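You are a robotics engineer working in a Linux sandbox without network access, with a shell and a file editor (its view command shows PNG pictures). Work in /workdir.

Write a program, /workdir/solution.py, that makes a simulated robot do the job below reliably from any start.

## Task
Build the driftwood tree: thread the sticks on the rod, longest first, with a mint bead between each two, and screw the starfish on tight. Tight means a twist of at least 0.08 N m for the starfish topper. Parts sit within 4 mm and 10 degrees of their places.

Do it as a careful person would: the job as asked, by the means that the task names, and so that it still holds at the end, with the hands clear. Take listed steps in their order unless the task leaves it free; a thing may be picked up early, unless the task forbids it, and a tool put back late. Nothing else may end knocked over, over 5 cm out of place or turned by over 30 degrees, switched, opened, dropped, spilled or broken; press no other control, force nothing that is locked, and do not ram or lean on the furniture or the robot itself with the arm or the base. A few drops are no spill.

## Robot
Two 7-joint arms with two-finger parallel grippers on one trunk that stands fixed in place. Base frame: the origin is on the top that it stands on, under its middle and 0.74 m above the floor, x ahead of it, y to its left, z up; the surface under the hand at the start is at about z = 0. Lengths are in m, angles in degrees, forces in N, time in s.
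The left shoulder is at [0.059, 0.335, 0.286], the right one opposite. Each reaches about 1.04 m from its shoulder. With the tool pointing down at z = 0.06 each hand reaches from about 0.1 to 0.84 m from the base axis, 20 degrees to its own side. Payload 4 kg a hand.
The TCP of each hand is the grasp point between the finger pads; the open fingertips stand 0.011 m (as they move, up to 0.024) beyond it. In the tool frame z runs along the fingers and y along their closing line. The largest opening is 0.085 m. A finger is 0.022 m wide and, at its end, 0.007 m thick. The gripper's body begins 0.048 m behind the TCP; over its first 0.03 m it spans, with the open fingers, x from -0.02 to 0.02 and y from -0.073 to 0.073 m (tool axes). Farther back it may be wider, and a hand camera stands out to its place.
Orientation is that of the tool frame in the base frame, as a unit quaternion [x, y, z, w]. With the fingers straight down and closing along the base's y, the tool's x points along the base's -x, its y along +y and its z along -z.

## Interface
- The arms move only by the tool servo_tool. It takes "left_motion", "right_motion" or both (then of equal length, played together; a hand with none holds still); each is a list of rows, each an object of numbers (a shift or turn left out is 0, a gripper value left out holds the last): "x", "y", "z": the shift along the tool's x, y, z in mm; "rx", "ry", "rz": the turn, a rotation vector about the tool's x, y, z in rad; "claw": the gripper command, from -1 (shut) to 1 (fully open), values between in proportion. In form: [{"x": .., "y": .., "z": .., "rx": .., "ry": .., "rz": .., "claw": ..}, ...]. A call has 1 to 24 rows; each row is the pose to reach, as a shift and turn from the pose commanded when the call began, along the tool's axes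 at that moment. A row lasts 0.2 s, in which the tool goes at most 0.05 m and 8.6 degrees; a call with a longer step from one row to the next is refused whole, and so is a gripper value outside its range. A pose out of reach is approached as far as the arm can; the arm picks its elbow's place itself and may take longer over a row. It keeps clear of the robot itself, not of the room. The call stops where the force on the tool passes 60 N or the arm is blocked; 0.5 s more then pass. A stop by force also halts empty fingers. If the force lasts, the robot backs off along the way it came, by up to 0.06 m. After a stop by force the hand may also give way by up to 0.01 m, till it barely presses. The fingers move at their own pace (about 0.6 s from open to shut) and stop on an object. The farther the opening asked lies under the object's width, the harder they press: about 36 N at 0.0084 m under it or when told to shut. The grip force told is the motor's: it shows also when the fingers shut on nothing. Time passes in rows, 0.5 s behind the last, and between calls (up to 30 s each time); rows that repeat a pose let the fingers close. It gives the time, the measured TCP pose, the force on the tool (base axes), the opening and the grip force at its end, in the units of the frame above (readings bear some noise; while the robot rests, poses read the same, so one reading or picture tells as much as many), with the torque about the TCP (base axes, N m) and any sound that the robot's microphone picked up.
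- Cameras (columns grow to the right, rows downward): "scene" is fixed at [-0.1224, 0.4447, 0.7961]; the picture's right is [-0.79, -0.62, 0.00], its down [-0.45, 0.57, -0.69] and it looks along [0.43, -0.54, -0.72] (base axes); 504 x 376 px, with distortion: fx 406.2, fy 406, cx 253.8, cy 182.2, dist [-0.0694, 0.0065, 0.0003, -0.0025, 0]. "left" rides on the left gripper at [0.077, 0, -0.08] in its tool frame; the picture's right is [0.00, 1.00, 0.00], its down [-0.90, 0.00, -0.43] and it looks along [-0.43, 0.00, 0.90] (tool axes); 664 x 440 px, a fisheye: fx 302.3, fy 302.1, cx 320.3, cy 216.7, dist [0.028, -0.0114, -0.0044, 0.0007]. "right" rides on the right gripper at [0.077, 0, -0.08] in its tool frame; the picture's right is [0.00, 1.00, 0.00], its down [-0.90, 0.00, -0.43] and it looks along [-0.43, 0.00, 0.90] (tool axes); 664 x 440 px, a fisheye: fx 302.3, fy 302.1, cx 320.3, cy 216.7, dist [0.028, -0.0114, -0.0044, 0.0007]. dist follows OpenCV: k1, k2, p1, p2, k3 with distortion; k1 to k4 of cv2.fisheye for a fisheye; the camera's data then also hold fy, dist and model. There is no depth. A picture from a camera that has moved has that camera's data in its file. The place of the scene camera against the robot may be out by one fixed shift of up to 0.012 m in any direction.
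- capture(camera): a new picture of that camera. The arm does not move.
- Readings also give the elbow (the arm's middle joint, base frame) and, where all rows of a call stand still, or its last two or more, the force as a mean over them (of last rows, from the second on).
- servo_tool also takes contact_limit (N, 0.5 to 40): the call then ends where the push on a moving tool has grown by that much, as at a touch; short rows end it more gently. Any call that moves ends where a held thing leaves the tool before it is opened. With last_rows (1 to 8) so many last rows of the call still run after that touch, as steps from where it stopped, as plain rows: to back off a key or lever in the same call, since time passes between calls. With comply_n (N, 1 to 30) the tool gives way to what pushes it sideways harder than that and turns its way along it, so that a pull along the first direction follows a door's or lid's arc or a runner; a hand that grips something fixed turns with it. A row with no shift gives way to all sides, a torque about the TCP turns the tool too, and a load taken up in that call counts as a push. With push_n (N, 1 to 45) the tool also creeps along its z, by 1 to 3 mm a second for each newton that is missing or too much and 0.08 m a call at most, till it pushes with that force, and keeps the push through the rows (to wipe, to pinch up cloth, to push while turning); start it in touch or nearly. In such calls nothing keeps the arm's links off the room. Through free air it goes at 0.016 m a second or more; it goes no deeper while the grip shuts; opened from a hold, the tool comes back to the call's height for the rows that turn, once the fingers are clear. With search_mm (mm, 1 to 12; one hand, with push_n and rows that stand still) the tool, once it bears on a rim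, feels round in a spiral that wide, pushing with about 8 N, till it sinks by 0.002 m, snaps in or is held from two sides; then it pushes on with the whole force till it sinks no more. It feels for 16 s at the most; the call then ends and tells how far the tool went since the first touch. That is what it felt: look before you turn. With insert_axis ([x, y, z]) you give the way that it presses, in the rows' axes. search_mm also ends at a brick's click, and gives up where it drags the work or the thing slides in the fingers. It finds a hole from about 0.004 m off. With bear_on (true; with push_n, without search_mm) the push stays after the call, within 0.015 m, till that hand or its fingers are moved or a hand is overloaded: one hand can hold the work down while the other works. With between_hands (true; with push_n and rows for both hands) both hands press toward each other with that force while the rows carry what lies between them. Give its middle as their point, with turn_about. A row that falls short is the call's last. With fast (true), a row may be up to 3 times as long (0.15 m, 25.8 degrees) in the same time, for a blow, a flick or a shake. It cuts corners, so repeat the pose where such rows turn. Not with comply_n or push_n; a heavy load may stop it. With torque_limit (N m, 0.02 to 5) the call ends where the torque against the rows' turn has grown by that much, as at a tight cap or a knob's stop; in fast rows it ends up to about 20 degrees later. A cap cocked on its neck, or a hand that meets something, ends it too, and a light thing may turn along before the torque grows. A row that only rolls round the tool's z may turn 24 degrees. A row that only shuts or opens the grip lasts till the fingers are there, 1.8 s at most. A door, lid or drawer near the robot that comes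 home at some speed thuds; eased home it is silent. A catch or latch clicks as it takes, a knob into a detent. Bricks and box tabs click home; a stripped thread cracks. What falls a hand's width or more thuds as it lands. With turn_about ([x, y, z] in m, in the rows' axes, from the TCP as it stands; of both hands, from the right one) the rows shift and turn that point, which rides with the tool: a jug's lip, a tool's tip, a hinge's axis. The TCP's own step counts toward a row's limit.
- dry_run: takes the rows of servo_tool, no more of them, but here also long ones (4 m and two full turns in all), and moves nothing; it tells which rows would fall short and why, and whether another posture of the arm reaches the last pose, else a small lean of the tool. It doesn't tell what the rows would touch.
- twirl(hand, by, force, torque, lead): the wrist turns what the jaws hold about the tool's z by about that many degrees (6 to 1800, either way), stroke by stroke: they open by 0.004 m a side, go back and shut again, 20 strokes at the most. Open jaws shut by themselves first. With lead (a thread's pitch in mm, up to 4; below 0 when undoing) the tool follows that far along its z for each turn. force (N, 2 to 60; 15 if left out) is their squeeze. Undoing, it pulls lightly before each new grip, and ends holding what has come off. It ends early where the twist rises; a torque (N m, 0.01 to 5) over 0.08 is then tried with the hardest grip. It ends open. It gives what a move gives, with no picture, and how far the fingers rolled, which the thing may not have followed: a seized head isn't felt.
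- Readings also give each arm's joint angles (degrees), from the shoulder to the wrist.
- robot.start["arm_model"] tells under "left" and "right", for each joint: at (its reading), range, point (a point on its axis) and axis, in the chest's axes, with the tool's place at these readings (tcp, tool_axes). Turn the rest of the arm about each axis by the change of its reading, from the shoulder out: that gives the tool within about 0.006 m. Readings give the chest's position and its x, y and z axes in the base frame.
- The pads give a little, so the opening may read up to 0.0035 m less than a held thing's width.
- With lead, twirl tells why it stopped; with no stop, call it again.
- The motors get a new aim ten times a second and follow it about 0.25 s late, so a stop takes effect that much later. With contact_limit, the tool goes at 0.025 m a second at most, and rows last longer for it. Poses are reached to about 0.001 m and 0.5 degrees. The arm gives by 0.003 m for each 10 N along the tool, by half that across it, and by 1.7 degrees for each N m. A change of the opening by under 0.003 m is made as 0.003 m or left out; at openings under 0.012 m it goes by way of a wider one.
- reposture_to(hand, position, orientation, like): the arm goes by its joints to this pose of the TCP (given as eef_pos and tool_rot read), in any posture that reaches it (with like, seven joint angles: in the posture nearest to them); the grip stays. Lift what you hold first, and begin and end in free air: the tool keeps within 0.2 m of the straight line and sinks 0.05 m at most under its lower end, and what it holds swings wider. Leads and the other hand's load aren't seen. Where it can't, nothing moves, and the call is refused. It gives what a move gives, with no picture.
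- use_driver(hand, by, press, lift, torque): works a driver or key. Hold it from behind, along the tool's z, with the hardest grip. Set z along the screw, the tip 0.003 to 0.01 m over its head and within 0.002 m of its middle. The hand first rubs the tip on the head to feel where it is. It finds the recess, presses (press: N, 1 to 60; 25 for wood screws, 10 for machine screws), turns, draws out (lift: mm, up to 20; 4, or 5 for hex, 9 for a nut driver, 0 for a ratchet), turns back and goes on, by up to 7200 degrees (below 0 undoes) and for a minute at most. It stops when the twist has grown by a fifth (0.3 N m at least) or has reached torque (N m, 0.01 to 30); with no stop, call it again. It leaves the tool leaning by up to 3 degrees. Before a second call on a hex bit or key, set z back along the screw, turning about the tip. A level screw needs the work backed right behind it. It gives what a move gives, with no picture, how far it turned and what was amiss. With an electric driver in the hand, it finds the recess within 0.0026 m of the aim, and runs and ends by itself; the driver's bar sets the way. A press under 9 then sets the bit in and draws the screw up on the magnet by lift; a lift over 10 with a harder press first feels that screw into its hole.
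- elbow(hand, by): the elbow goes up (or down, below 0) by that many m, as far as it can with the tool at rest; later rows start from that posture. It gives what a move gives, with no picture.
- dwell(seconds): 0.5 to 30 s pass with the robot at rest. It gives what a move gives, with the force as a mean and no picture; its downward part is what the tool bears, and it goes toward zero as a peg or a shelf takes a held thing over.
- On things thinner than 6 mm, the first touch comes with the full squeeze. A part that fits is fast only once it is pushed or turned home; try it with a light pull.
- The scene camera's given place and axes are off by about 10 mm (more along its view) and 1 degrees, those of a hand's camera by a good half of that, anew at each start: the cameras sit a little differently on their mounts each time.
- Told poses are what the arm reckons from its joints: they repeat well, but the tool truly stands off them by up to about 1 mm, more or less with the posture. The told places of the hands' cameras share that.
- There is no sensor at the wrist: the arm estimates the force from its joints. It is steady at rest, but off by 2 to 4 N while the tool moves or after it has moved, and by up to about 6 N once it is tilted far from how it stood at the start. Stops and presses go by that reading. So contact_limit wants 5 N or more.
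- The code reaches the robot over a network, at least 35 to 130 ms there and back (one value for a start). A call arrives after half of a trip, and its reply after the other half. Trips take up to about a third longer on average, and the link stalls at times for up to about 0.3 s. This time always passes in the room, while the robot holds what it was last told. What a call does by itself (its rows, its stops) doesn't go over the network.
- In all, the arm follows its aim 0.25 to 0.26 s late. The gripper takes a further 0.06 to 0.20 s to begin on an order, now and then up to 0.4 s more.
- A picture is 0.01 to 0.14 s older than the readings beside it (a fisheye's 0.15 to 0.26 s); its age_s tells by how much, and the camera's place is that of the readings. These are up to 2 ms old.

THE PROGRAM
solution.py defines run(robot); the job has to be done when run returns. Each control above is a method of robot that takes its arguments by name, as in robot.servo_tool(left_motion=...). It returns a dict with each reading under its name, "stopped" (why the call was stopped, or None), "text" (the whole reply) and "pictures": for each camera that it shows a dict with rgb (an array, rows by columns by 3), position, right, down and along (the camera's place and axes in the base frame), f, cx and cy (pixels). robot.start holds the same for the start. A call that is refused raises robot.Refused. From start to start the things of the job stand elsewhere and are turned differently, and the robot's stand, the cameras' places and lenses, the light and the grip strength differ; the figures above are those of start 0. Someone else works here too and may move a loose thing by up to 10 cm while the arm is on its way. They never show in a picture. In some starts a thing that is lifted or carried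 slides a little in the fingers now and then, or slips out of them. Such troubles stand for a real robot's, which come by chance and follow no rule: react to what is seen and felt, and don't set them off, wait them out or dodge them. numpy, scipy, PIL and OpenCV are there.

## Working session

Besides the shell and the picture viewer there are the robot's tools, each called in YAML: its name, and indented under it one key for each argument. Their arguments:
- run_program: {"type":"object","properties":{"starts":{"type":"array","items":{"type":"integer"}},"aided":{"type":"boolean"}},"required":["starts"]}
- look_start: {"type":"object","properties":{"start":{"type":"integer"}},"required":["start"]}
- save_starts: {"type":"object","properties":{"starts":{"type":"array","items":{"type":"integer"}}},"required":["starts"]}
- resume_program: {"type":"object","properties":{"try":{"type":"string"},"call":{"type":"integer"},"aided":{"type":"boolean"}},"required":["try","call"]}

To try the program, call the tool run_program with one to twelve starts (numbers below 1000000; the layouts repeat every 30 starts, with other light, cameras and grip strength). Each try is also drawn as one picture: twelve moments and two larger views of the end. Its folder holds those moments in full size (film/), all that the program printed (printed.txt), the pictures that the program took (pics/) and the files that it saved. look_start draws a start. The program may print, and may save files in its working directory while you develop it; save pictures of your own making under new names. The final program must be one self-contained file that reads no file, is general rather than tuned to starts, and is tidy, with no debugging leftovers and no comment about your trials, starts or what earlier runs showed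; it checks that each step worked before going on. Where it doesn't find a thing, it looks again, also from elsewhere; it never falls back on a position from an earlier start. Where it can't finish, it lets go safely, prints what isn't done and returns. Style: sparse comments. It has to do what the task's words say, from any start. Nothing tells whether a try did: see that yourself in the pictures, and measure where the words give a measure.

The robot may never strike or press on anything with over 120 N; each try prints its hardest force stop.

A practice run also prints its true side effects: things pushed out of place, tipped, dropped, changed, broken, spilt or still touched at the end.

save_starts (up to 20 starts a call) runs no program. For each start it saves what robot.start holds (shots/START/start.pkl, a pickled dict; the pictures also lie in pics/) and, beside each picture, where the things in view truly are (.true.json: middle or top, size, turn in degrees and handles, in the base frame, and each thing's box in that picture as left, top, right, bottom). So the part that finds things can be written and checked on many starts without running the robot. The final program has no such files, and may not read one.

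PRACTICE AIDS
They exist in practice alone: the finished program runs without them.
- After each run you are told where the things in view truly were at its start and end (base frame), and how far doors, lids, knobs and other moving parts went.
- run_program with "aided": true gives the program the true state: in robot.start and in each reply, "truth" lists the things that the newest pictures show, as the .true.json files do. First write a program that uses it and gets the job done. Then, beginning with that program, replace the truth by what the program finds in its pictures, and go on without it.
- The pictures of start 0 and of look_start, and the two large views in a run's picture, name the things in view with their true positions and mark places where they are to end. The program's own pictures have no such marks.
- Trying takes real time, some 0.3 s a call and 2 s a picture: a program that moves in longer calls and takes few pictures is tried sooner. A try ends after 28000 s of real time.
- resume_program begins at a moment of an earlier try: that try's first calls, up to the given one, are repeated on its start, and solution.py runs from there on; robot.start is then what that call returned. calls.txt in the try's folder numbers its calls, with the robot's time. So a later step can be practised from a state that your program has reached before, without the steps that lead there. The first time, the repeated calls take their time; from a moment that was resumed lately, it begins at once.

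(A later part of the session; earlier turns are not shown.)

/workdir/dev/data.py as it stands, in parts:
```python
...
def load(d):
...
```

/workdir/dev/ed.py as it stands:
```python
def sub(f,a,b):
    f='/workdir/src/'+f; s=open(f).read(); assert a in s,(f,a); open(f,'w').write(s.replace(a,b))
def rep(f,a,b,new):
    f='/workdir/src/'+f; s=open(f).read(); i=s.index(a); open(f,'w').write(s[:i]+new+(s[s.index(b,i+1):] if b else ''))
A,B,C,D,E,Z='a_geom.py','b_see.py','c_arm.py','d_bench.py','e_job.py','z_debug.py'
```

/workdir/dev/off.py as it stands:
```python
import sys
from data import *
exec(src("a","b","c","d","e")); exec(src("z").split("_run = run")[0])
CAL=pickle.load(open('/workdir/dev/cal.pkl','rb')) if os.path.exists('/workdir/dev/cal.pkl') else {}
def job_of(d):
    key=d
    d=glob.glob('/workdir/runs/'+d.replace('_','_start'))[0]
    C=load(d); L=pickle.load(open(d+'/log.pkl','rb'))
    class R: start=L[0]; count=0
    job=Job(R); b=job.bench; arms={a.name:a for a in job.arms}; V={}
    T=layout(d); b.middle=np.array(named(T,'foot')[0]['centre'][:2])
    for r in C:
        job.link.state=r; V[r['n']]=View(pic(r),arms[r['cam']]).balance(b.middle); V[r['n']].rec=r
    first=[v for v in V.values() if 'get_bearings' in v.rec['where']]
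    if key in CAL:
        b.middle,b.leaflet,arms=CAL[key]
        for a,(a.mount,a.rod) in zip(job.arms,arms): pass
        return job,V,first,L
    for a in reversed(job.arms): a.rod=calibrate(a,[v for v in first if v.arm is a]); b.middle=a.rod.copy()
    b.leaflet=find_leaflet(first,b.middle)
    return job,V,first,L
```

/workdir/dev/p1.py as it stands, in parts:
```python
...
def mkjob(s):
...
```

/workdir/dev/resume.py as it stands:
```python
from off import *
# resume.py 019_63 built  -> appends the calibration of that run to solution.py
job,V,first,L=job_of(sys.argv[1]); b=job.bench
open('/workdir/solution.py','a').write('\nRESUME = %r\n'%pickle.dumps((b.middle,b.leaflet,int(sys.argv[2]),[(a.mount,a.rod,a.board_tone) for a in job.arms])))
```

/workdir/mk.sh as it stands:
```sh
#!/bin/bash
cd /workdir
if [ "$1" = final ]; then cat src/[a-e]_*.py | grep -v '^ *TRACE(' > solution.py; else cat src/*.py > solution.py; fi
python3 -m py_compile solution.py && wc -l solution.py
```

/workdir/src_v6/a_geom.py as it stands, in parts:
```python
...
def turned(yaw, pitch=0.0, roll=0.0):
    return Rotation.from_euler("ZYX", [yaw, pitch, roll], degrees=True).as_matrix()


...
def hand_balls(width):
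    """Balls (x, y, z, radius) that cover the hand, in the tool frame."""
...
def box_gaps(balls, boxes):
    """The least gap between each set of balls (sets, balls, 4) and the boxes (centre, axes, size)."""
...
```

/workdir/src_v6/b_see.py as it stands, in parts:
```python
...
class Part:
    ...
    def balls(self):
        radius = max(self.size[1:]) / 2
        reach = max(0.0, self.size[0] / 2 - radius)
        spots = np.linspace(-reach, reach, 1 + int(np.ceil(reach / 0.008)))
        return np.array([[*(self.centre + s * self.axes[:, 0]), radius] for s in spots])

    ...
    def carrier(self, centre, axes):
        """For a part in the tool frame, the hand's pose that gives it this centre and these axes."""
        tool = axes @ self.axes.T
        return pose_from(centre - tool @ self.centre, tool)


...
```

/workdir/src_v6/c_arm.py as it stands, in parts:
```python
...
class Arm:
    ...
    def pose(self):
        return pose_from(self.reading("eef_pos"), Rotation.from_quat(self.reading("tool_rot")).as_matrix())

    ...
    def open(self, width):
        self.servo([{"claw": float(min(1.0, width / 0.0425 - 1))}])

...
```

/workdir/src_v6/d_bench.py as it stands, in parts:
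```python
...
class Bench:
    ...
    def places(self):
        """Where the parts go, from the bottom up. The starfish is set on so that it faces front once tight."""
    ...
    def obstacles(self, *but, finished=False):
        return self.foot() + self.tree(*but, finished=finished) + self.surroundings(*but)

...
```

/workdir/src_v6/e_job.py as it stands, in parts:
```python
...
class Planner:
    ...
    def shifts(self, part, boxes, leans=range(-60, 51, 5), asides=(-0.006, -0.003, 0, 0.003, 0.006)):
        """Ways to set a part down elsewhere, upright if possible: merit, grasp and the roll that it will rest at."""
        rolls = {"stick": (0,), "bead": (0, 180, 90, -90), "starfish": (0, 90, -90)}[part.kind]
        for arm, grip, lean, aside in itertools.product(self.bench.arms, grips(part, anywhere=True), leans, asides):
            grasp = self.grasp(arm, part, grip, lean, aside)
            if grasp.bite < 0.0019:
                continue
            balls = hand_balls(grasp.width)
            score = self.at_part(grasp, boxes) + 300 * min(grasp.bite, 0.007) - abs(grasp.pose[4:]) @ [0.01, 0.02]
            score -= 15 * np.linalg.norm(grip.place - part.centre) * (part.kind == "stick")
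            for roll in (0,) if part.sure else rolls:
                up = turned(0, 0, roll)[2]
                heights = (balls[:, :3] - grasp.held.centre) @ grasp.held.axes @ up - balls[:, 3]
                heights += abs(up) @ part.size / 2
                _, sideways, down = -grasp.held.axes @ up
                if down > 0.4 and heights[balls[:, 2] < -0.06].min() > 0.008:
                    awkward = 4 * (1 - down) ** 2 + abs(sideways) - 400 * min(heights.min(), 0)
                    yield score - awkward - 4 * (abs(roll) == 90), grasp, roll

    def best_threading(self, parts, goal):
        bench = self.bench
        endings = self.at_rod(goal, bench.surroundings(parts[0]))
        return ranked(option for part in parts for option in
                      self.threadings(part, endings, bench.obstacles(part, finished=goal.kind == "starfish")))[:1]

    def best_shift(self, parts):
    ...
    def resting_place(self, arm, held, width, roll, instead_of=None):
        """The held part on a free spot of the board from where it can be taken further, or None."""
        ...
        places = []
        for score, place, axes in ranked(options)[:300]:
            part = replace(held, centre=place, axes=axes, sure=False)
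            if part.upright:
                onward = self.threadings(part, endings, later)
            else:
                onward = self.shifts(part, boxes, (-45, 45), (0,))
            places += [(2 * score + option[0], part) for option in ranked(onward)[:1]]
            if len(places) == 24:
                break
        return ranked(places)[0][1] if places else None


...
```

```bash
cd /workdir; sed -n 1,200p src/b_see.py
```

```text
def meet(origin, rays, box):
    """Which of the rays meet the box."""
    centre, axes, size = box
    ends = [((centre - origin) @ axes + way * np.array(size) / 2) / (rays @ axes + 1e-12) for way in (1, -1)]
    return np.minimum(*ends).max(-1).clip(0) <= np.maximum(*ends).min(-1)


@dataclass(eq=False)
class Part:
    """A part's box: x runs along it, z along its hole. It is sure when seen to rest upright on the ground."""
    kind: str
    centre: np.ndarray
    axes: np.ndarray
    size: tuple
    sure: bool = True

    @property
    def box(self):
        return self.centre, self.axes, self.size

    @property
    def yaw(self):
        return bearing(self.axes[:, 0])

    @property
    def upright(self):
        return abs(self.axes[2, 2]) > 0.97

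    @property
    def top(self):
        return self.centre + self.axes[:, 2] * self.size[2] / 2

    @property
    def bottom(self):
        return self.centre - self.axes[:, 2] * self.size[2] / 2

    @property
    def prongs(self):
        """Boxes round what sticks out of a starfish: its tips and, when it lies, its socket."""
        if self.kind != "starfish":
            return []
        prongs = [(tip, [0.003] * 3) for tip in STAR_TIPS] + [(SOCKET_AT, (0.018, 0.014, 0.022))] * (not self.upright)
        return [(self.centre + self.axes @ place, self.axes, size) for place, size in prongs]

    @property
    def balls(self):
        radius = max(self.size[1:]) / 2
        reach = max(0.0, self.size[0] / 2 - radius)
        spots = np.linspace(-reach, reach, 1 + int(np.ceil(reach / 0.008)))
        return np.array([[*(self.centre + s * self.axes[:, 0]), radius] for s in spots])

    def in_tool(self, pose):
        axes = tool_axes(pose)
        return replace(self, centre=axes.T @ (self.centre - pose[:3]), axes=axes.T @ self.axes)

    def in_room(self, pose):
        axes = tool_axes(pose)
        return replace(self, centre=pose[:3] + axes @ self.centre, axes=axes @ self.axes)

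    def carrier(self, centre, axes):
        """For a part in the tool frame, the hand's pose that gives it this centre and these axes."""
        tool = axes @ self.axes.T
        return pose_from(centre - tool @ self.centre, tool)


class View:
    """A hand camera's picture. The arm's measured mount corrects the camera's told place."""

    def __init__(self, picture, arm):
        self.picture, self.arm = picture, arm
        self.width = arm.width
        self.told = np.array([picture["right"], picture["down"], picture["along"]], float).T
        tool = self.told @ CAMERA_AXES.T
        self.pose = pose_from(np.array(picture["position"]) - tool @ CAMERA_AT, tool)
        rgb = np.array(picture["rgb"], np.float32)
        rgb[..., 0] += 4 * np.clip(rgb[..., 0] - 247, 0, None)  # clipped red was brighter still
        smooth = np.log(cv2.GaussianBlur(rgb, (0, 0), 0.8) + 4)
        # Brightness, redness and blueness, all as logarithms.
        self.tones = np.dstack([np.log(rgb.mean(2) + 12), smooth[..., [0, 2]] - smooth[..., [1]]])

    @property
    def origin(self):
        return np.array(self.picture["position"]) + self.told @ self.arm.mount[:3]

    @property
    def axes(self):
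        return self.told @ Rotation.from_rotvec(self.arm.mount[3:]).as_matrix()

    def stretch(self, angle):
        return 1 + sum(k * angle ** (2 * i + 2) for i, k in enumerate(self.picture["dist"]))

    def pixels(self, points):
        p = self.picture
        c = (points - self.origin) @ self.axes
        radius = np.hypot(c[..., :1], c[..., 1:2]) + 1e-12
        angle = np.minimum(np.arctan2(radius, c[..., 2:]), 1.4)
        return [p["cx"], p["cy"]] + c[..., :2] / radius * angle * self.stretch(angle) * [p["f"], p["fy"]]

    def rays(self, pixels):
        p = self.picture
        flat = (pixels - np.array([p["cx"], p["cy"]])) / [p["f"], p["fy"]]
        angle = radius = np.linalg.norm(flat, axis=-1, keepdims=True) + 1e-12
        for _ in range(6):
            angle = radius / self.stretch(angle)
        return np.concatenate([np.sin(angle) * flat / radius, np.cos(angle)], -1) @ self.axes.T

    def on_level(self, point, z):
        """Where the line of sight through a point meets a height."""
        ray = point - self.origin
        return self.origin + ray * (z - self.origin[2]) / ray[2]

    def sample(self, image, points, outside=0.0):
        uv = self.pixels(points).astype(np.float32)
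        return cv2.remap(image, uv[..., 0], uv[..., 1], cv2.INTER_LINEAR, borderValue=outside)

    def unhidden(self):
        """1 where the picture shows the room, 0 on the fingers and outside the lens."""
        p = self.picture
        mask = np.zeros(self.tones.shape[:2], np.float32)
        cv2.circle(mask, (int(p["cx"]), int(p["cy"])), int(1.08 * p["f"]), 1, -1)
        balls = hand_balls(self.width)
        balls = balls[balls[:, 2] > -0.075]
        centres = self.pose[:3] + balls[:, :3] @ tool_axes(self.pose).T
        radii = p["f"] * (balls[:, 3] + 0.003) / np.linalg.norm(centres - self.origin, axis=1)
        for (u, v), radius in zip(self.pixels(centres), radii):
            cv2.circle(mask, (int(u), int(v)), int(radius), 0, -1)
        return mask

    def clear_of(self, boxes):
        """Like unhidden, but also 0 where the picture shows one of the boxes."""
        rows, cols = self.unhidden.shape
        rays = self.rays(np.dstack(np.meshgrid(np.arange(0.5, cols, 2), np.arange(0.5, rows, 2))))
        clear = np.ones(rays.shape[:2], np.float32)
        for box in boxes:
            clear[meet(self.origin, rays, box)] = 0
        return self.unhidden * cv2.resize(clear, (cols, rows))

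    def balance(self, middle):
        """Makes the tones relative to the board's, as last seen where little of it shows."""
        points = grid([*middle, BOARD_TOP], BOARD_SIZE[0] / 2 - 0.015, BOARD_SIZE[1] / 2 - 0.015, 0.004)
        shown = self.sample(self.unhidden, points) > 0.99
        shown &= abs(points[..., :2] - middle).max(-1) > FOOT_SIZE / 2 + 0.015
        shown &= unit(self.origin - points)[..., 2] > 0.35
        tones = self.sample(self.tones, points)[shown]
        if len(tones) > 1200:
            yellow = tones[:, 1] + tones[:, 2]
            self.arm.board_tone = np.median(tones[abs(yellow - np.percentile(yellow, 30)) < 0.05], 0)
        self.tones = self.tones - self.arm.board_tone.astype(np.float32)
        return self


def grid(centre, half_x, half_y, step, axes=np.eye(3)):
    """Points of a plane; x runs along the columns."""
    x, y = (np.arange(-round(half / step), round(half / step) + 1) * step for half in (half_x, half_y))
    return np.asarray(centre) + x[None, :, None] * axes[:, 0] + y[:, None, None] * axes[:, 1]


def summit(score, points, at=None):
    """The point of a grid where a score peaks, between the cells."""
    row, col = at or np.array(np.unravel_index(score[1:-1, 1:-1].argmax(), score[1:-1, 1:-1].shape)) + 1
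    point = points[row, col].copy()
    for r, c in ((1, 0), (0, 1)):
        before, peak, after = score[row - r, col - c], score[row, col], score[row + r, col + c]
        offset = (after - before) / (2 * max(2 * peak - before - after, 1e-9))
        point += np.clip(offset, -1, 1) * (points[row + r, col + c] - points[row, col])
    return point, float(score[row, col])


def disc_contrast(image, radius):
    """How much darker than its rim a disc (radius in cells) is, everywhere."""
    reach = int(1.5 * radius) + 1
    far = np.hypot(*np.mgrid[-reach:reach + 1, -reach:reach + 1]) / radius
    used = (far > 0.4) & (far < 1.5)
    kernel = np.clip((far - 1) / 0.15, -1, 1)
    kernel = (kernel - kernel[used].mean()) * used
    return cv2.filter2D(image, -1, 2 * kernel / abs(kernel).sum())


def find_foot(view):
    """The middle of the slate's top: a square, darker and bluer than what lies on its four sides."""
    step = 0.002
    points = grid([0.35, 0, FOOT_TOP], 0.28, 0.4, step)
    tones = view.sample(view.tones, points)
    shown = view.sample(view.unhidden, points)
    side = round(FOOT_SIZE / step)

    def contrast(image):
        sides = [np.roll(cv2.blur(image, size), way * (side // 2 + 10), axis)
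                 for axis, size in enumerate(((side, 19), (19, side))) for way in (1, -1)]
        return np.clip(cv2.blur(image, (side, side)) - np.max(sides, 0), 0, None)

    score = np.sqrt(contrast(tones[..., 2]) * contrast(-tones[..., 0])) * (cv2.blur(shown, (side + 10,) * 2) > 0.99)
    centre, sureness = summit(score, points)
    if sureness < 0.2:
        return None
    for yaw in (0, 90):
        edges = []
        for way in (turned(yaw), turned(yaw + 180)):
            strip = grid(centre + way[:, 0] * FOOT_SIZE / 2, 0.014, 0.03, 0.00025, way)
```

```bash
cd /workdir/dev; cat lg.py; cat > /tmp/q.py <<'E'
import pickle,sys,numpy as np
from scipy.spatial.transform import Rotation
L=pickle.load(open('/workdir/runs/%s/log.pkl'%sys.argv[1],'rb'))
a,b=int(sys.argv[2]),int(sys.argv[3]); h=sys.argv[4]; what=sys.argv[5]
for l in L:
    if a<=l['n']<=b:
        ax=Rotation.from_quat(l[h+'_tool_rot']).as_matrix()@np.diag([-1,1,-1.])
        print(l['n'],l['call'],l['where'][-4:],np.round(np.array(l[h+'_eef_pos'])*1000),np.round(Rotation.from_matrix(ax).as_euler('ZYX',degrees=True)*[1,-1,1]),l[h+'_width'],l.get('stopped') and l['stopped'][:30],[(t['centre'],t['yaw'],t['tilt']) for t in l.get('truth',[]) if what in t['name']])
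E
cp /tmp/q.py q.py; python3 q.py 034_start138 320 340 right star;  python3 q.py 034_start138 88 93 right star
```

```text
import pickle,sys,numpy as np
exec(open('/workdir/src/a_geom.py').read())
np.set_printoptions(suppress=True,linewidth=220,precision=3)
L=pickle.load(open(sys.argv[1]+'/log.pkl','rb')); a,b=int(sys.argv[2]),int(sys.argv[3]); key=sys.argv[4] if len(sys.argv)>4 else None
h='left'
for l in L:
    A=l['args']
    if 'left_motion' in A: h='left'
    if 'right_motion' in A: h='right'
    if not a<=l['n']<=b: continue
    s=f"{l['n']} {l['call'][:5]} {'/'.join(l['where'][-5:-2])}"
    if h+'_eef_pos' in l:
        p=pose_from(l[h+'_eef_pos'],Rotation.from_quat(l[h+'_tool_rot']).as_matrix())
        s+=f" {h[0]} t{l['time']} n{len(A.get(h+'_motion',[]))} {np.round(p[:3]*1000,1)} {np.round(p[3:]).astype(int)} w{l[h+'_width']*1000:.1f} F{l[h+'_wrist_force']}"
        if key in (None,'J'): s+=f" J{np.round(l[h+'_joint angles']).astype(int)}"
        if l['stopped']: s+=' '+l['stopped'][:90]
        s+=' '+' '.join(x[:110] for x in l['text'].split('\n') if not x.startswith(('left_','right_','chest','time','left joints','right joints','stopped')))
    if key and key!='J':
        for t in l.get('truth',[]):
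            if key in t['name'] or key==str(t['size'][0]): s+=f" T{t['centre']} {t['yaw']} {t['tilt']}"
    print(s)
320 servo_tool ['line', 'follow', 'servo', 'call'] [168. 133.  37.] [-146.   45.    3.] 0.0684 None [([0.166, 0.133, 0.02], 90.0, 91)]
321 servo_tool ['pick', 'shut', 'servo', 'call'] [168. 133.  37.] [-146.   45.    3.] 0.054 None [([0.166, 0.134, 0.02], 89.0, 91)]
322 servo_tool ['line', 'follow', 'servo', 'call'] [167. 133. 106.] [-146.   45.    3.] 0.054 None [([0.165, 0.134, 0.089], 89.0, 91)]
323 servo_tool ['travel', 'follow', 'servo', 'call'] [319.  89. 169.] [-165.   19.   27.] 0.054 None [([0.326, 0.087, 0.153], 75.0, 59)]
324 servo_tool ['travel', 'follow', 'servo', 'call'] [335.  71. 142.] [-166.  -10.   39.] 0.054 None [([0.35, 0.069, 0.133], 70.0, 28)]
325 reposture_to ['put_down', 'travel', 'raise_elbow', 'call'] [336.  71. 142.] [-166.  -10.   38.] 0.054 None [([0.35, 0.068, 0.133], 70.0, 28)]
326 servo_tool ['travel', 'follow', 'servo', 'call'] [351.  56. 115.] [-166.  -40.   51.] 0.054 None [([0.368, 0.052, 0.115], 62.0, 3)]
327 servo_tool ['line', 'follow', 'servo', 'call'] [352.  56.  56.] [-166.  -39.   51.] 0.054 None [([0.369, 0.051, 0.056], 62.0, 3)]
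328 servo_tool ['line', 'follow', 'servo', 'call'] [352.  56.  48.] [-166.  -39.   51.] 0.054 stopped in row 12 (right hand) [([0.368, 0.052, 0.048], 62.0, 3)]
329 servo_tool ['let_go', 'open', 'servo', 'call'] [353.  55.  48.] [-167.  -39.   50.] 0.0684 None [([0.35, 0.038, 0.02], 126.0, 91)]
330 servo_tool ['line', 'follow', 'servo', 'call'] [352.  56. 118.] [-166.  -39.   50.] 0.0684 None [([0.35, 0.038, 0.02], 126.0, 91)]
331 servo_tool ['travel', 'follow', 'servo', 'call'] [383.  39. 224.] [-153.  -23.   38.] 0.0684 None [([0.35, 0.038, 0.02], 126.0, 91)]
332 servo_tool ['travel', 'follow', 'servo', 'call'] [406.  28. 307.] [-143.  -11.   28.] 0.0684 None [([0.35, 0.038, 0.02], 126.0, 91)]
333 servo_tool ['travel', 'follow', 'servo', 'call'] [405. -88. 314.] [-127.   -6.   19.] 0.0684 None [([0.35, 0.038, 0.02], 126.0, 91)]
334 servo_tool ['travel', 'follow', 'servo', 'call'] [ 397. -197.  296.] [-115.   -4.   13.] 0.0684 None [([0.35, 0.038, 0.02], 126.0, 91)]
335 servo_tool ['travel', 'follow', 'servo', 'call'] [ 392. -272.  284.] [-107.   -2.    8.] 0.0684 None [([0.35, 0.038, 0.02], 126.0, 91)]
336 servo_tool ['travel', 'follow', 'servo', 'call'] [ 380. -419.  261.] [-90.   0.   0.] 0.0684 None [([0.35, 0.038, 0.02], 126.0, 91)]
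337 reposture_to ['clear_for', 'park', 'raise_elbow', 'call'] [ 380. -419.  261.] [-90.   0.   0.] 0.0684 None [([0.35, 0.038, 0.02], 126.0, 91)]
338 servo_tool ['travel', 'follow', 'servo', 'call'] [ 380. -419.  261.] [-90.   0.   0.] 0.0684 None [([0.35, 0.038, 0.02], 126.0, 91)]
339 servo_tool ['survey', 'open', 'servo', 'call'] [ 380. -419.  261.] [-90.   0.   0.] 0.0684 None [([0.35, 0.038, 0.02], 126.0, 91)]
88 servo_tool ['line', 'follow', 'servo', 'call'] [404.  80.  33.] [177. -35.  10.] 0.0492 None [([0.427, 0.076, 0.027], -100.0, 55)]
89 servo_tool ['pick', 'shut', 'servo', 'call'] [404.  80.  32.] [177. -35.  10.] 0.036 None [([0.427, 0.076, 0.027], -101.0, 54)]
90 servo_tool ['line', 'follow', 'servo', 'call'] [404.  81. 104.] [176. -34.  10.] 0.036 None [([0.427, 0.077, 0.098], -102.0, 54)]
91 servo_tool ['travel', 'follow', 'servo', 'call'] [404.  80. 174.] [176. -34.  10.] 0.0087 stopped in row 4 (right hand): [([0.371, 0.052, 0.02], -42.0, 91)]
92 servo_tool ['free_hands', 'shut', 'servo', 'call'] [404.  80. 174.] [176. -34.  10.] 0.0 None [([0.371, 0.052, 0.02], -42.0, 91)]
93 servo_tool ['travel', 'follow', 'servo', 'call'] [399. -13. 190.] [-166.  -28.    8.] 0.0 None [([0.371, 0.052, 0.02], -42.0, 91)]Traceback (most recent call last):
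  File "/workdir/dev/q.py", line 7, in <module>
    ax=Rotation.from_quat(l[h+'_tool_rot']).as_matrix()@np.diag([-1,1,-1.])
                          ~^^^^^^^^^^^^^^^
KeyError: 'right_tool_rot'
```

```bash
cd /workdir/dev; cat > t22.py <<'E'
import pickle,glob,re,numpy as np,os
exec(open('/workdir/src/a_geom.py').read())
np.set_printoptions(suppress=True,linewidth=220,precision=2)
for d in sorted(glob.glob('/workdir/runs/0[123]*')):
    if not os.path.exists(d+'/log.pkl'): continue
    L=pickle.load(open(d+'/log.pkl','rb'))
    for i,l in enumerate(L):
        if 'let_go' in l['where'] and 'put_down' in l['where']:
            h='left' if 'left_motion' in l['args'] else 'right'
            p=L[i-1]; T=[t for t in p.get('truth',[]) if 'star' in t['name']]
            pos=np.array(p[h+'_eef_pos'])
            if not T or np.linalg.norm(T[0]['centre']-pos)>0.05: continue
            R=Rotation.from_quat(p[h+'_tool_rot']).as_matrix()
            after=[t for m in L[i+1:i+3] for t in m.get('truth',[]) if 'star' in t['name']]
            B=hand_balls(p[h+'_width']); low=(pos+B[:,:3]@R.T)[:,2]-B[:,3]
            print(d[-13:],l['n'],'w',p[h+'_width'],'down %.2f side %.2f'%(-R[2,2],R[2,1]),'low %.1f'%(1000*(low.min()-.012)),'z',T[0]['centre'][2],'tilt',T[0]['tilt'],'->',after[-1]['tilt'] if after else None)
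E
python3 t22.py
```

```text
Traceback (most recent call last):
  File "/workdir/dev/t22.py", line 8, in <module>
    if 'let_go' in l['where'] and 'put_down' in l['where']:
                   ~^^^^^^^^^
KeyError: 'where'
```

```bash
cd /workdir/dev; sed -i "s/if 'let_go' in l\['where'\]/if 'let_go' in l.get('where',[])/" t22.py; python3 t22.py
```

```text
s/019_start78 52 w 0.0086 down 0.97 side 0.20 low 22.6 z 0.034 tilt 72 -> 91
s/019_start78 98 w 0.0351 down 0.97 side 0.18 low 0.8 z 0.024 tilt 88 -> 91
s/019_start78 143 w 0.0351 down 0.65 side -0.02 low 1.8 z 0.045 tilt 3 -> 0
s/021_start62 40 w 0.0545 down 1.00 side -0.00 low 35.8 z 0.044 tilt 0 -> 0
s/021_start65 38 w 0.0544 down 1.00 side 0.00 low 35.6 z 0.044 tilt 0 -> 0
s/021_start78 52 w 0.0355 down 1.00 side -0.07 low 0.5 z 0.022 tilt 86 -> 91
s/021_start78 97 w 0.0355 down 0.72 side 0.01 low 1.8 z 0.046 tilt 5 -> 0
s/021_start80 54 w 0.0359 down 1.00 side 0.07 low 1.9 z 0.02 tilt 90 -> 91
s/021_start80 101 w 0.0544 down 0.64 side -0.00 low 30.1 z 0.045 tilt 5 -> 0
s/022_start73 555 w 0.0545 down 1.00 side 0.00 low 35.3 z 0.044 tilt 0 -> 0
s/022_start82 40 w 0.0159 down 1.00 side 0.00 low 10.0 z 0.044 tilt 1 -> 0
s/022_start82 268 w 0.0544 down 1.00 side 0.00 low 35.0 z 0.044 tilt 1 -> 0
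s/022_start87 41 w 0.016 down 1.00 side 0.00 low 10.1 z 0.044 tilt 1 -> 0
s/022_start88 41 w 0.016 down 1.00 side -0.00 low 9.2 z 0.044 tilt 1 -> 0
s/025_start88 69 w 0.016 down 1.00 side 0.00 low 9.6 z 0.044 tilt 0 -> 0
s/025_start96 427 w 0.0161 down 1.00 side -0.00 low 9.1 z 0.044 tilt 1 -> 0
/026_start101 76 w 0.016 down 0.98 side 0.00 low 10.0 z 0.044 tilt 0 -> 0
/029_start108 98 w 0.036 down 1.00 side -0.07 low 3.3 z 0.022 tilt 87 -> 91
/029_start108 218 w 0.0545 down 0.97 side 0.02 low 0.5 z 0.02 tilt 91 -> 91
/029_start108 293 w 0.036 down 0.47 side -0.59 low 28.7 z 0.044 tilt 2 -> 0
/029_start110 100 w 0.036 down 1.00 side 0.08 low 1.8 z 0.021 tilt 89 -> 91
/029_start110 172 w 0.0545 down 0.60 side 0.00 low 21.9 z 0.044 tilt 2 -> 0
/029_start111 71 w 0.016 down 0.94 side -0.00 low 9.9 z 0.044 tilt 1 -> 0
/031_start131 72 w 0.0161 down 0.99 side 0.00 low 10.3 z 0.044 tilt 0 -> 0
/033_start138 414 w 0.0528 down 1.00 side -0.04 low -0.3 z 0.02 tilt 93 -> 91
/033_start138 480 w 0.0345 down 0.41 side 0.59 low 27.2 z 0.044 tilt 2 -> 0
/033_start140 97 w 0.0355 down 1.00 side 0.07 low 1.2 z 0.02 tilt 90 -> 91
/033_start140 210 w 0.0544 down 0.98 side 0.01 low 0.5 z 0.02 tilt 91 -> 91
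/033_start140 272 w 0.036 down 1.00 side -0.00 low 2.2 z 0.021 tilt 87 -> 91
/033_start140 340 w 0.0355 down 0.50 side 0.59 low 26.2 z 0.044 tilt 3 -> 0
/034_start138 166 w 0.036 down 0.97 side -0.08 low 1.7 z 0.02 tilt 90 -> 91
/034_start138 237 w 0.0543 down 0.98 side -0.00 low 0.9 z 0.02 tilt 91 -> 91
/034_start138 329 w 0.054 down 0.49 side 0.60 low 0.5 z 0.048 tilt 3 -> 91
/034_start138 399 w 0.036 down 1.00 side 0.08 low 1.1 z 0.02 tilt 90 -> 91
/034_start138 471 w 0.036 down 0.41 side 0.59 low 26.6 z 0.044 tilt 2 -> 0
/034_start140 100 w 0.0355 down 1.00 side 0.07 low 1.1 z 0.02 tilt 90 -> 91
/034_start140 173 w 0.036 down 0.42 side 0.59 low 14.7 z 0.044 tilt 2 -> 0
```

```bash
cd /workdir/dev; cat p1.py | head -30; cat > /tmp/e.py <<'E'
from ed import *
sub(E,'''                if down > 0.4 and heights[balls[:, 2] < -0.06].min() > 0.008:
''','''                topples = part.kind == "starfish" and roll == 0 and heights.min() < 0.002
                if down > 0.4 and heights[balls[:, 2] < -0.06].min() > 0.008 and not topples:
''')
E
PYTHONPATH=. python3 /tmp/e.py
cat > t23.py <<'E'
from p1 import *
import time,sys
np.set_printoptions(suppress=True,linewidth=200)
for seed in map(int,sys.argv[1:]):
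    rng=np.random.default_rng(seed)
    job,T=mkjob(18 if seed%2 else 20); b=job.bench; P=job.planner; out=[]; t0=time.time()
    p=[p for p in b.loose if p.kind=='starfish'][0]; p.sure=False
    while True:
        p.axes=turned(rng.uniform(0,360),0,90); p.centre=np.r_[b.middle+rng.uniform(-1,1,2)*[.1,.2],0.02]
        if box_gaps(p.balls[None],b.obstacles(p))[0]>0.01: break
    goal=b.places[-1]
    out.append('%s %d'%(np.round((p.centre[:2]-b.middle)*1000),p.yaw))
    for attempt in range(6):
        parts=[p for p in b.loose if p.size==goal.size]
        if parts[0].sure and P.best_threading(parts,goal): break
        r=P.best_shift(parts)
        if not r: out.append('NONE'); break
        g,roll=r; q=P.resting_place(g.arm,g.held,g.width,roll,g.part); b.loose.remove(g.part); b.loose.append(q)
        out.append('[%s w%d %s roll%d-> %s %s]'%(g.arm.name[0],g.width*1000,np.round(g.pose[3:]),roll,np.round((q.centre[:2]-b.middle)*1000),np.round(g.held.carrier(q.centre,q.axes)[3:])))
        q.sure=abs(roll)!=90
    print(seed,' '.join(out),round(time.time()-t0,1),flush=True)
E
(timeout 500 python3 t23.py 1 2 3 4 5 6 > /tmp/a.txt & timeout 500 python3 t23.py 7 8 9 10 11 12 > /tmp/b.txt; wait); cat /tmp/a.txt /tmp/b.txt
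```

```text
import sys; sys.path.insert(0,'/workdir/dev')
from data import *
exec(src("a","b","c","d","e")); TRACE=lambda *a: None
def mkjob(s):
    T=layout('start%d'%s)
    st=pickle.load(open(f'/workdir/shots/{s%30}/start.pkl','rb'))
    class R: start=st
    job=Job(R); b=job.bench
    b.middle=np.array(named(T,'foot')[0]['centre'][:2])
    for a in job.arms: a.rod=b.middle.copy()
    lf=named(T,'leaflet')[0]
    axes=turned(lf['yaw']+90,LEAFLET_LEAN)
    foot=np.array(lf['centre'])-axes@[0.002,0,0.149]
    b.leaflet=(foot+axes@[0.02,0,0.15],axes,(0.04,lf['size'][0]+0.03,0.3))
    for t in T:
        c=np.array(t['centre'])
        if 'stick' in t['name']: b.loose.append(Part('stick',c-[0,0,0.0005],turned(t['yaw']),(min(STICK_LENGTHS,key=lambda l:abs(l-t['size'][0])),STICK_WIDTH,STICK_HEIGHT)))
        if 'bead' in t['name']: b.loose.append(Part('bead',c,np.eye(3),(BEAD_WIDTH,BEAD_WIDTH,BEAD_HEIGHT)))
        if 'starfish' in t['name']: b.loose.append(Part('starfish',c,turned(t['yaw']),STAR_SIZE))
    return job,T
if __name__=='__main__':
    job,T=mkjob(1); b=job.bench
    print(b.middle,b.leaflet)
    p=[p for p in b.loose if p.size[0]==0.165][0]
    for arm in job.arms:
        for yaw in (p.yaw,p.yaw+180):
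            g=Grasp(arm,p,yaw,36,pad_point(36,0.025,0.0052),0.025)
            col=column(g.pose,0.07)
            print(arm.name,round(yaw),b.leeway(arm,col,hand_balls(0.039),b.foot()+b.tree()+b.surroundings(but=p)),arm_posture(arm.side,col)[2][0])
        for yaw in (66,246):
1 [   9. -121.] 123 [r w34 [177.  40.   0.] roll0-> [ 100. -100.] [-125.  -38.  -49.]] 8.6
2 [   5. -114.] 122 [r w34 [176.  45.   0.] roll0-> [100.  80.] [-135.  -35.  -46.]] 8.4
3 [  -8. -122.] -27 [r w34 [-118.   -0.    0.] roll90-> [ 100. -140.] [165.  -0.   0.]] [r w54 [165.  -0.   0.] roll90-> [ 100. -140.] [-60.  -0.   0.]] [r w34 [84. 45. -0.] roll0-> [ 100. -100.] [-135.  -35.  -46.]] 37.1
4 [ -30. -110.] -14 [r w34 [111.  45.   0.] roll0-> [ 100. -120.] [150. -35.  46.]] 7.7
5 [   1. -106.] -177 [r w34 [-87.   5.   0.] roll90-> [ 100. -140.] [-15.   5.   0.]] [r w54 [165.  -0.   0.] roll90-> [ 100. -140.] [-60.  -0.   0.]] [r w34 [84. 45. -0.] roll0-> [ 100. -100.] [-135.  -35.  -46.]] 40.0
6 [  15. -131.] 42 [r w34 [97. 40.  0.] roll0-> [100.  80.] [-140.  -38.  -49.]] 7.1
7 [ -12. -104.] 54 [r w34 [108.  40.   0.] roll0-> [ 100. -100.] [-125.  -38.  -49.]] 8.9
8 [  -8. -146.] -140 [r w54 [-50.  50.  -0.] roll0-> [100.  80.] [-45. -40.   0.]] 7.8
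9 [ -19. -132.] -112 [r w34 [-58.  30.   0.] roll0-> [ 100. -100.] [-136.  -44.  -55.]] 7.9
10 [ -11. -142.] 83 [r w54 [173.  50.   0.] roll0-> [100.  80.] [-45. -40.   0.]] 6.8
11 [ -16. -117.] 43 [r w34 [169.  45.   0.] roll0-> [ 100. -120.] [150. -35.  46.]] 6.6
12 [ -30. -108.] 64 [r w34 [119.  40.   0.] roll0-> [100.  80.] [-140.  -38.  -49.]] 6.8
```

```bash
cd /workdir/dev; cat > /tmp/e.py <<'E'
from ed import *
sub(E,'''            if len(places) == 24:
''','''            if len(places) == (24 if part.upright else 120):
''')
E
PYTHONPATH=. python3 /tmp/e.py
sed -i 's/\[.1,.2\]/[.12,.16]/' t23.py
(timeout 550 python3 t23.py 1 2 3 4 5 6 13 14 > /tmp/a.txt & timeout 550 python3 t23.py 7 8 9 10 11 12 15 16 > /tmp/b.txt; wait); cat /tmp/a.txt /tmp/b.txt
```

```text
1 [ 108. -114.] -175 [r w34 [-122.   30.    0.] roll0-> [ 100. -100.] [-136.  -44.  -55.]] 7.4
2 [-107.  -72.] 67 [r w34 [122.  40.   0.] roll0-> [100.  80.] [-140.  -38.  -49.]] 7.4
3 [-113.   66.] -81 [l w34 [152.  20.   0.] roll90-> [ 100. -140.] [-111.   20.    0.]] [r w54 [-75.  -0.   0.] roll90-> [ 100. -140.] [-60.  -0.   0.]] [r w34 [84. 45. -0.] roll0-> [ 100. -100.] [-135.  -35.  -46.]] 60.8
4 [-78. 119.] -71 [l w34 [55. 30.  0.] roll0-> [ 100. -100.] [136. -44.  55.]] 7.7
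5 [-107.  -37.] 102 [r w54 [157.  -0.   0.] roll90-> [100.  80.] [-141.   -0.    0.]] [r w34 [-69.  30.  -0.] roll0-> [100. -20.] [-179.  -44.   55.]] 35.6
6 [117.  42.] 134 [l w34 [-99.  50.   0.] roll0-> [100. -80.] [131. -31.  43.]] 8.6
13 [   4. -123.] 147 [r w34 [-159.   -0.    0.] roll90-> [ 100. -140.] [-156.   -0.    0.]] [l w54 [ 60. -35.   0.] roll0-> [ 100. -120.] [-105.   55.   -0.]] 37.4
14 [-81. 104.] -88 [l w54 [146.   5.   0.] roll90-> [100.  80.] [24.  5.  0.]] [l w54 [-120.   50.    0.] roll0-> [ 100. -120.] [ 60. -40.   0.]] 37.1
7 [117. -91.] -136 [r w34 [-10.  30.   0.] roll0-> [100. -20.] [-179.  -44.   55.]] 7.0
8 [117. -58.] 117 [r w34 [-116.   30.    0.] roll0-> [100. -20.] [-164.  -44.   55.]] 7.0
9 [ 100. -151.] -50 [l w54 [-140.  -35.    0.] roll0-> [ 100. -120.] [-90.  55.  -0.]] 7.3
10 [   3. -117.] 53 [r w34 [180.  45.   0.] roll0-> [ 100. -120.] [150. -35.  46.]] 7.7
11 [ -17. -113.] -37 [l w34 [89. 35.  0.] roll0-> [ 100. -100.] [130. -42.  52.]] 8.2
12 [107. -99.] 90 [r w54 [-180.   -0.    0.] roll90-> [ 100. -140.] [120.  -0.   0.]] [r w54 [120.  50.  -0.] roll0-> [100.  80.] [-45. -40.  -0.]] 34.2
15 [ 106. -154.] -160 [r w34 [-106.   40.    0.] roll0-> [ 100. -100.] [-125.  -38.  -49.]] 8.4
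16 [ -17. -130.] -155 [r w34 [-30.  30.  -0.] roll0-> [100. -20.] [-164.  -44.   55.]] 7.0
```

```bash
cd /workdir; grep -E "TROUBLE|PLAN|stock" runs/033_start132/out.txt | cut -c1-170 | tail -24; sed -n 300,312p runs/033_start132/calls.txt | cut -c1-150
```

```text
  #148 PLAN 3 bead right [120.  36. 120.] 293.6
  #166 PLAN 4 stick left [-92.  40. -70.] 341.3
  #193 PLAN 5 bead right [90. 26. 90.] 396.6
  #220 PLAN 6 stick right [ -87.   26. -100.] 451.7
  #221 TROUBLE the right hand has no clear way
  #247 stock bea22(-5,-96) bea22(95,-209) sta54(92,-112) sti65(33,150) sti90(-19,-234) sti115(-84,199)
  #247 PLAN 6 stick right [ -87.   26. -100.] 490.7
  #269 PLAN 7 bead right [90. 26. 90.] 542.6
  #289 PLAN 8 stick right [ 96.  26. 118.] 580.6
  #307 TROUBLE no hand can bring the bead to the rod
  #331 stock bea22(-5,-96) sta54(92,-113) sti65(33,150)
  #331 TROUBLE no hand can bring the bead to the rod
  #356 stock bea22(-5,-96) sta54(92,-113) sti65(32,150)
  #356 TROUBLE no hand can bring the bead to the rod
  #379 stock bea22(-5,-96) sta54(92,-113) sti65(33,150)
  #379 TROUBLE no hand can bring the bead to the rod
  #399 stock bea22(-4,-96) sta54(92,-112) sti65(33,150)
  #399 TROUBLE no hand can bring the bead to the rod
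  #422 stock bea22(-5,-96) sta54(92,-112) sti65(33,150)
  #422 TROUBLE no hand can bring the bead to the rod
  #445 stock bea22(-5,-96) sta54(92,-113) sti65(33,149)
  #445 TROUBLE no hand can bring the bead to the rod
  #469 stock bea22(-5,-96) sta54(92,-112) sti65(33,149)
  #469 TROUBLE no hand can bring the bead to the rod
300 596.4 s servo_tool
301 598.6 s servo_tool
302 600.2 s servo_tool
303 603.8 s servo_tool
304 605.4 s servo_tool
305 609.1 s servo_tool
306 610.1 s servo_tool
307 611.3 s servo_tool
308 619.2 s servo_tool
309 621.2 s servo_tool
310 622.7 s servo_tool
311 624.2 s servo_tool
312 625.8 s servo_tool
```

```bash
cd /workdir; ./mk.sh; cd dev; timeout 300 python3 resume.py 033_132 9; tail -c 200 ../solution.py
```

```text
1745 solution.py
\x10\xea\xb0\x1bAz\x8c\xd7?\x85\xbe\x00\x91R\x00\xb2\xbf\x94t\x94bh\x02h\x05K\x00\x85\x94h\x07\x87\x94R\x94(K\x01K\x03\x85\x94h>\x89C\x0c\xea\xda\xaa@\x83\xc8\xe0=\xf4'&\xbe\x94t\x94b\x87\x94et\x94."
```

resume_program:
  try: "033_start132"
  call: 307
  aided: true

```text
start 132: the program ran to its end; ended at 1095 s after 222 calls; force stops 0; side effects: none; picture: runs/035_start132/film.png
truly, at the start (base frame, m): driftwood stick middle [0.343, 0.145, 0.019], turned -88.0 degrees; mint barrel bead middle [0.408, -0.255, 0.02], turned -90.0 degrees; driftwood stick middle [0.287, -0.285, 0.019], turned -92.0 degrees; mint barrel bead middle [0.42, -0.317, 0.02], turned 28.0 degrees; driftwood stick middle [0.459, 0.135, 0.019], turned -93.0 degrees; mint barrel bead middle [0.408, -0.365, 0.02], turned -90.0 degrees; driftwood stick middle [0.283, 0.13, 0.019], turned -87.0 degrees; mint barrel bead middle [0.463, -0.28, 0.02], turned -90.0 degrees; driftwood stick middle [0.348,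 -0.305, 0.019], turned -86.0 degrees; mint barrel bead middle [0.472, -0.334, 0.02], turned -36.0 degrees; driftwood stick middle [0.401, 0.08, 0.019], turned -93.0 degrees; starfish topper middle [0.46, -0.183, 0.044], turned -3.0 degrees; driftwood tree leaflet middle [0.623, -0.033, 0.133], turned -92.0 degrees; slate tree foot middle [0.368, -0.07, 0.115], turned -90.0 degrees; driftwood project board middle [0.368, -0.07, 0.011], turned -90.0 degrees
truly, at the end (base frame, m): driftwood stick middle [0.368, -0.07, 0.059], turned -80.0 degrees; mint barrel bead middle [0.369, -0.069, 0.189], turned -22.0 degrees; driftwood stick middle [0.368, -0.069, 0.087], turned -114.0 degrees; mint barrel bead middle [0.368, -0.069, 0.131], turned 18.0 degrees; driftwood stick middle [0.369, -0.069, 0.116], turned -69.0 degrees; mint barrel bead middle [0.368, -0.07, 0.073], turned -86.0 degrees; driftwood stick middle [0.369, -0.07, 0.145], turned -99.0 degrees; mint barrel bead middle [0.369, -0.069, 0.16], turned -89.0 degrees; driftwood stick middle [0.369, -0.07, 0.174], turned -61.0 degrees; driftwood stick middle [0.368, -0.07, 0.203], turned -98.0 degrees; starfish topper middle [0.368, -0.07, 0.242], turned 92.0 degrees
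  #217 stroke last 5.423652576145287 None 0.66 [(0.242, 93.0)]
The tree is built and the starfish is tight.
```

```bash
cd /workdir; grep -vE "stroke" runs/035_start132/out.txt | cut -c1-170 | head -50
```

```text
  #25 fan [0, 0, 0, 0, 0] true [-1, -1, 0, -1, 0]
  fit starfish [ 459.1 -183.5   44. ] [-3.  0.  0.] True misfit 0.09
  #25 stock bea22(-4,-96) sta54(92,-113) sti65(33,150)
  #25 TURN right [353.  28.  75. 278.  15.   0.] -70
  #32 turned 0.0187 None [4.  2.9 1.4]
  #59 fan [-68, -72, -70, -68, -66] true [-70, -72, -71, -71, -71]
  fit starfish [ 459.1 -183.3   44. ] [-4.  0.  0.] True misfit 0.07
  #59 stock bea22(-5,-96) sta54(92,-112) sti65(33,149)
  #59 PLAN 9 bead right [90. 40. 90.] 713.8
  #66 found: true-est [ 0.7 -0.3  0. ] yaw - tilt 0
  #71 shut 0.0215 [0.2 0.2 1. ]
  #72 held: true-est [ 0.8 -0.1  0.4] yaw - tilt 1
  #74 held: true-est [0.2 0.  0.5] yaw - tilt 1
  #77 lowered tip -14.3 seat 22.7 [ 2.4 -0.2  0.7]
   #78 the right tool went since the first touch: [0.0005, -0.0008, -0.0242]
   #78 stopped in row 3 (right hand): it sank and bears again, or is held from two sides; the commanded pose is now the measured one
  #78 search [ -1.3  -0.6 -38.7] [ 2.3 -1.1  2.6]
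  #79 lowered tip -38.7 seat -1.7 [ 2.  -0.7  1.7]
  #79 held: true-est [ 0.1 -0.3  0.7] yaw - tilt 1
  #81 TURN right [453. -21.  75. 210.  15.   0.] 68.0
  #89 turned 0.0195 None [-0.1  4.4  0.1]
  #116 fan [4, 2, 2, 2, 0] true [3, 1, 1, 1, 2]
  fit starfish [ 459.  -183.4   44. ] [176.   0.   0.] True misfit 0.08
  #116 stock sta54(92,-112) sti65(33,149)
  #116 PLAN 10 stick left [-94.  26. -96.] 822.1
  #126 found: true-est [ 0.3 -0.9  0.5] yaw 0 tilt 0
  #131 shut 0.024 [-0.1  0.   0. ]
  #132 held: true-est [-0.4 -0.9 -0.2] yaw 0 tilt 1
  #134 held: true-est [-0.1 -0.4 -0.4] yaw 0 tilt 0
  #136 lowered tip -10.9 seat 10.1 [ 1.7 -1.7  1.3]
   #137 the left tool went since the first touch: [-0.0009, -0.0015, -0.0107]
   #137 stopped in row 3 (left hand): it sank and bears again, or is held from two sides; the commanded pose is now the measured one
  #137 search [  1.6  -0.  -21.3] [ 1.6 -0.5 -0.1]
  #138 lowered tip -21.4 seat -0.4 [-0.2  0.1  1.6]
  #138 held: true-est [ 0.4 -1.2 -0.1] yaw 0 tilt 1
  #140 PLAN 11 starfish right [176.  -0. 163.] 874.4
  #152 misfit 0.04 [ 0.3 -0.2  0. ]
  #152 found: true-est [-0.8  0.7  0. ] yaw 1 tilt 0
  #157 shut 0.016 [ 0.3 -0.1 -0.4]
  #158 held: true-est [-0.5  1.  -0.1] yaw 0 tilt 1
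  #160 held: true-est [-0.3  0.9  0.1] yaw 1 tilt 0
  #166 rim 0.5 sunk 2.9 
  #166 held: true-est [-0.4  0.9 -0.6] yaw 0 tilt 0
The tree is built and the starfish is tight.
```

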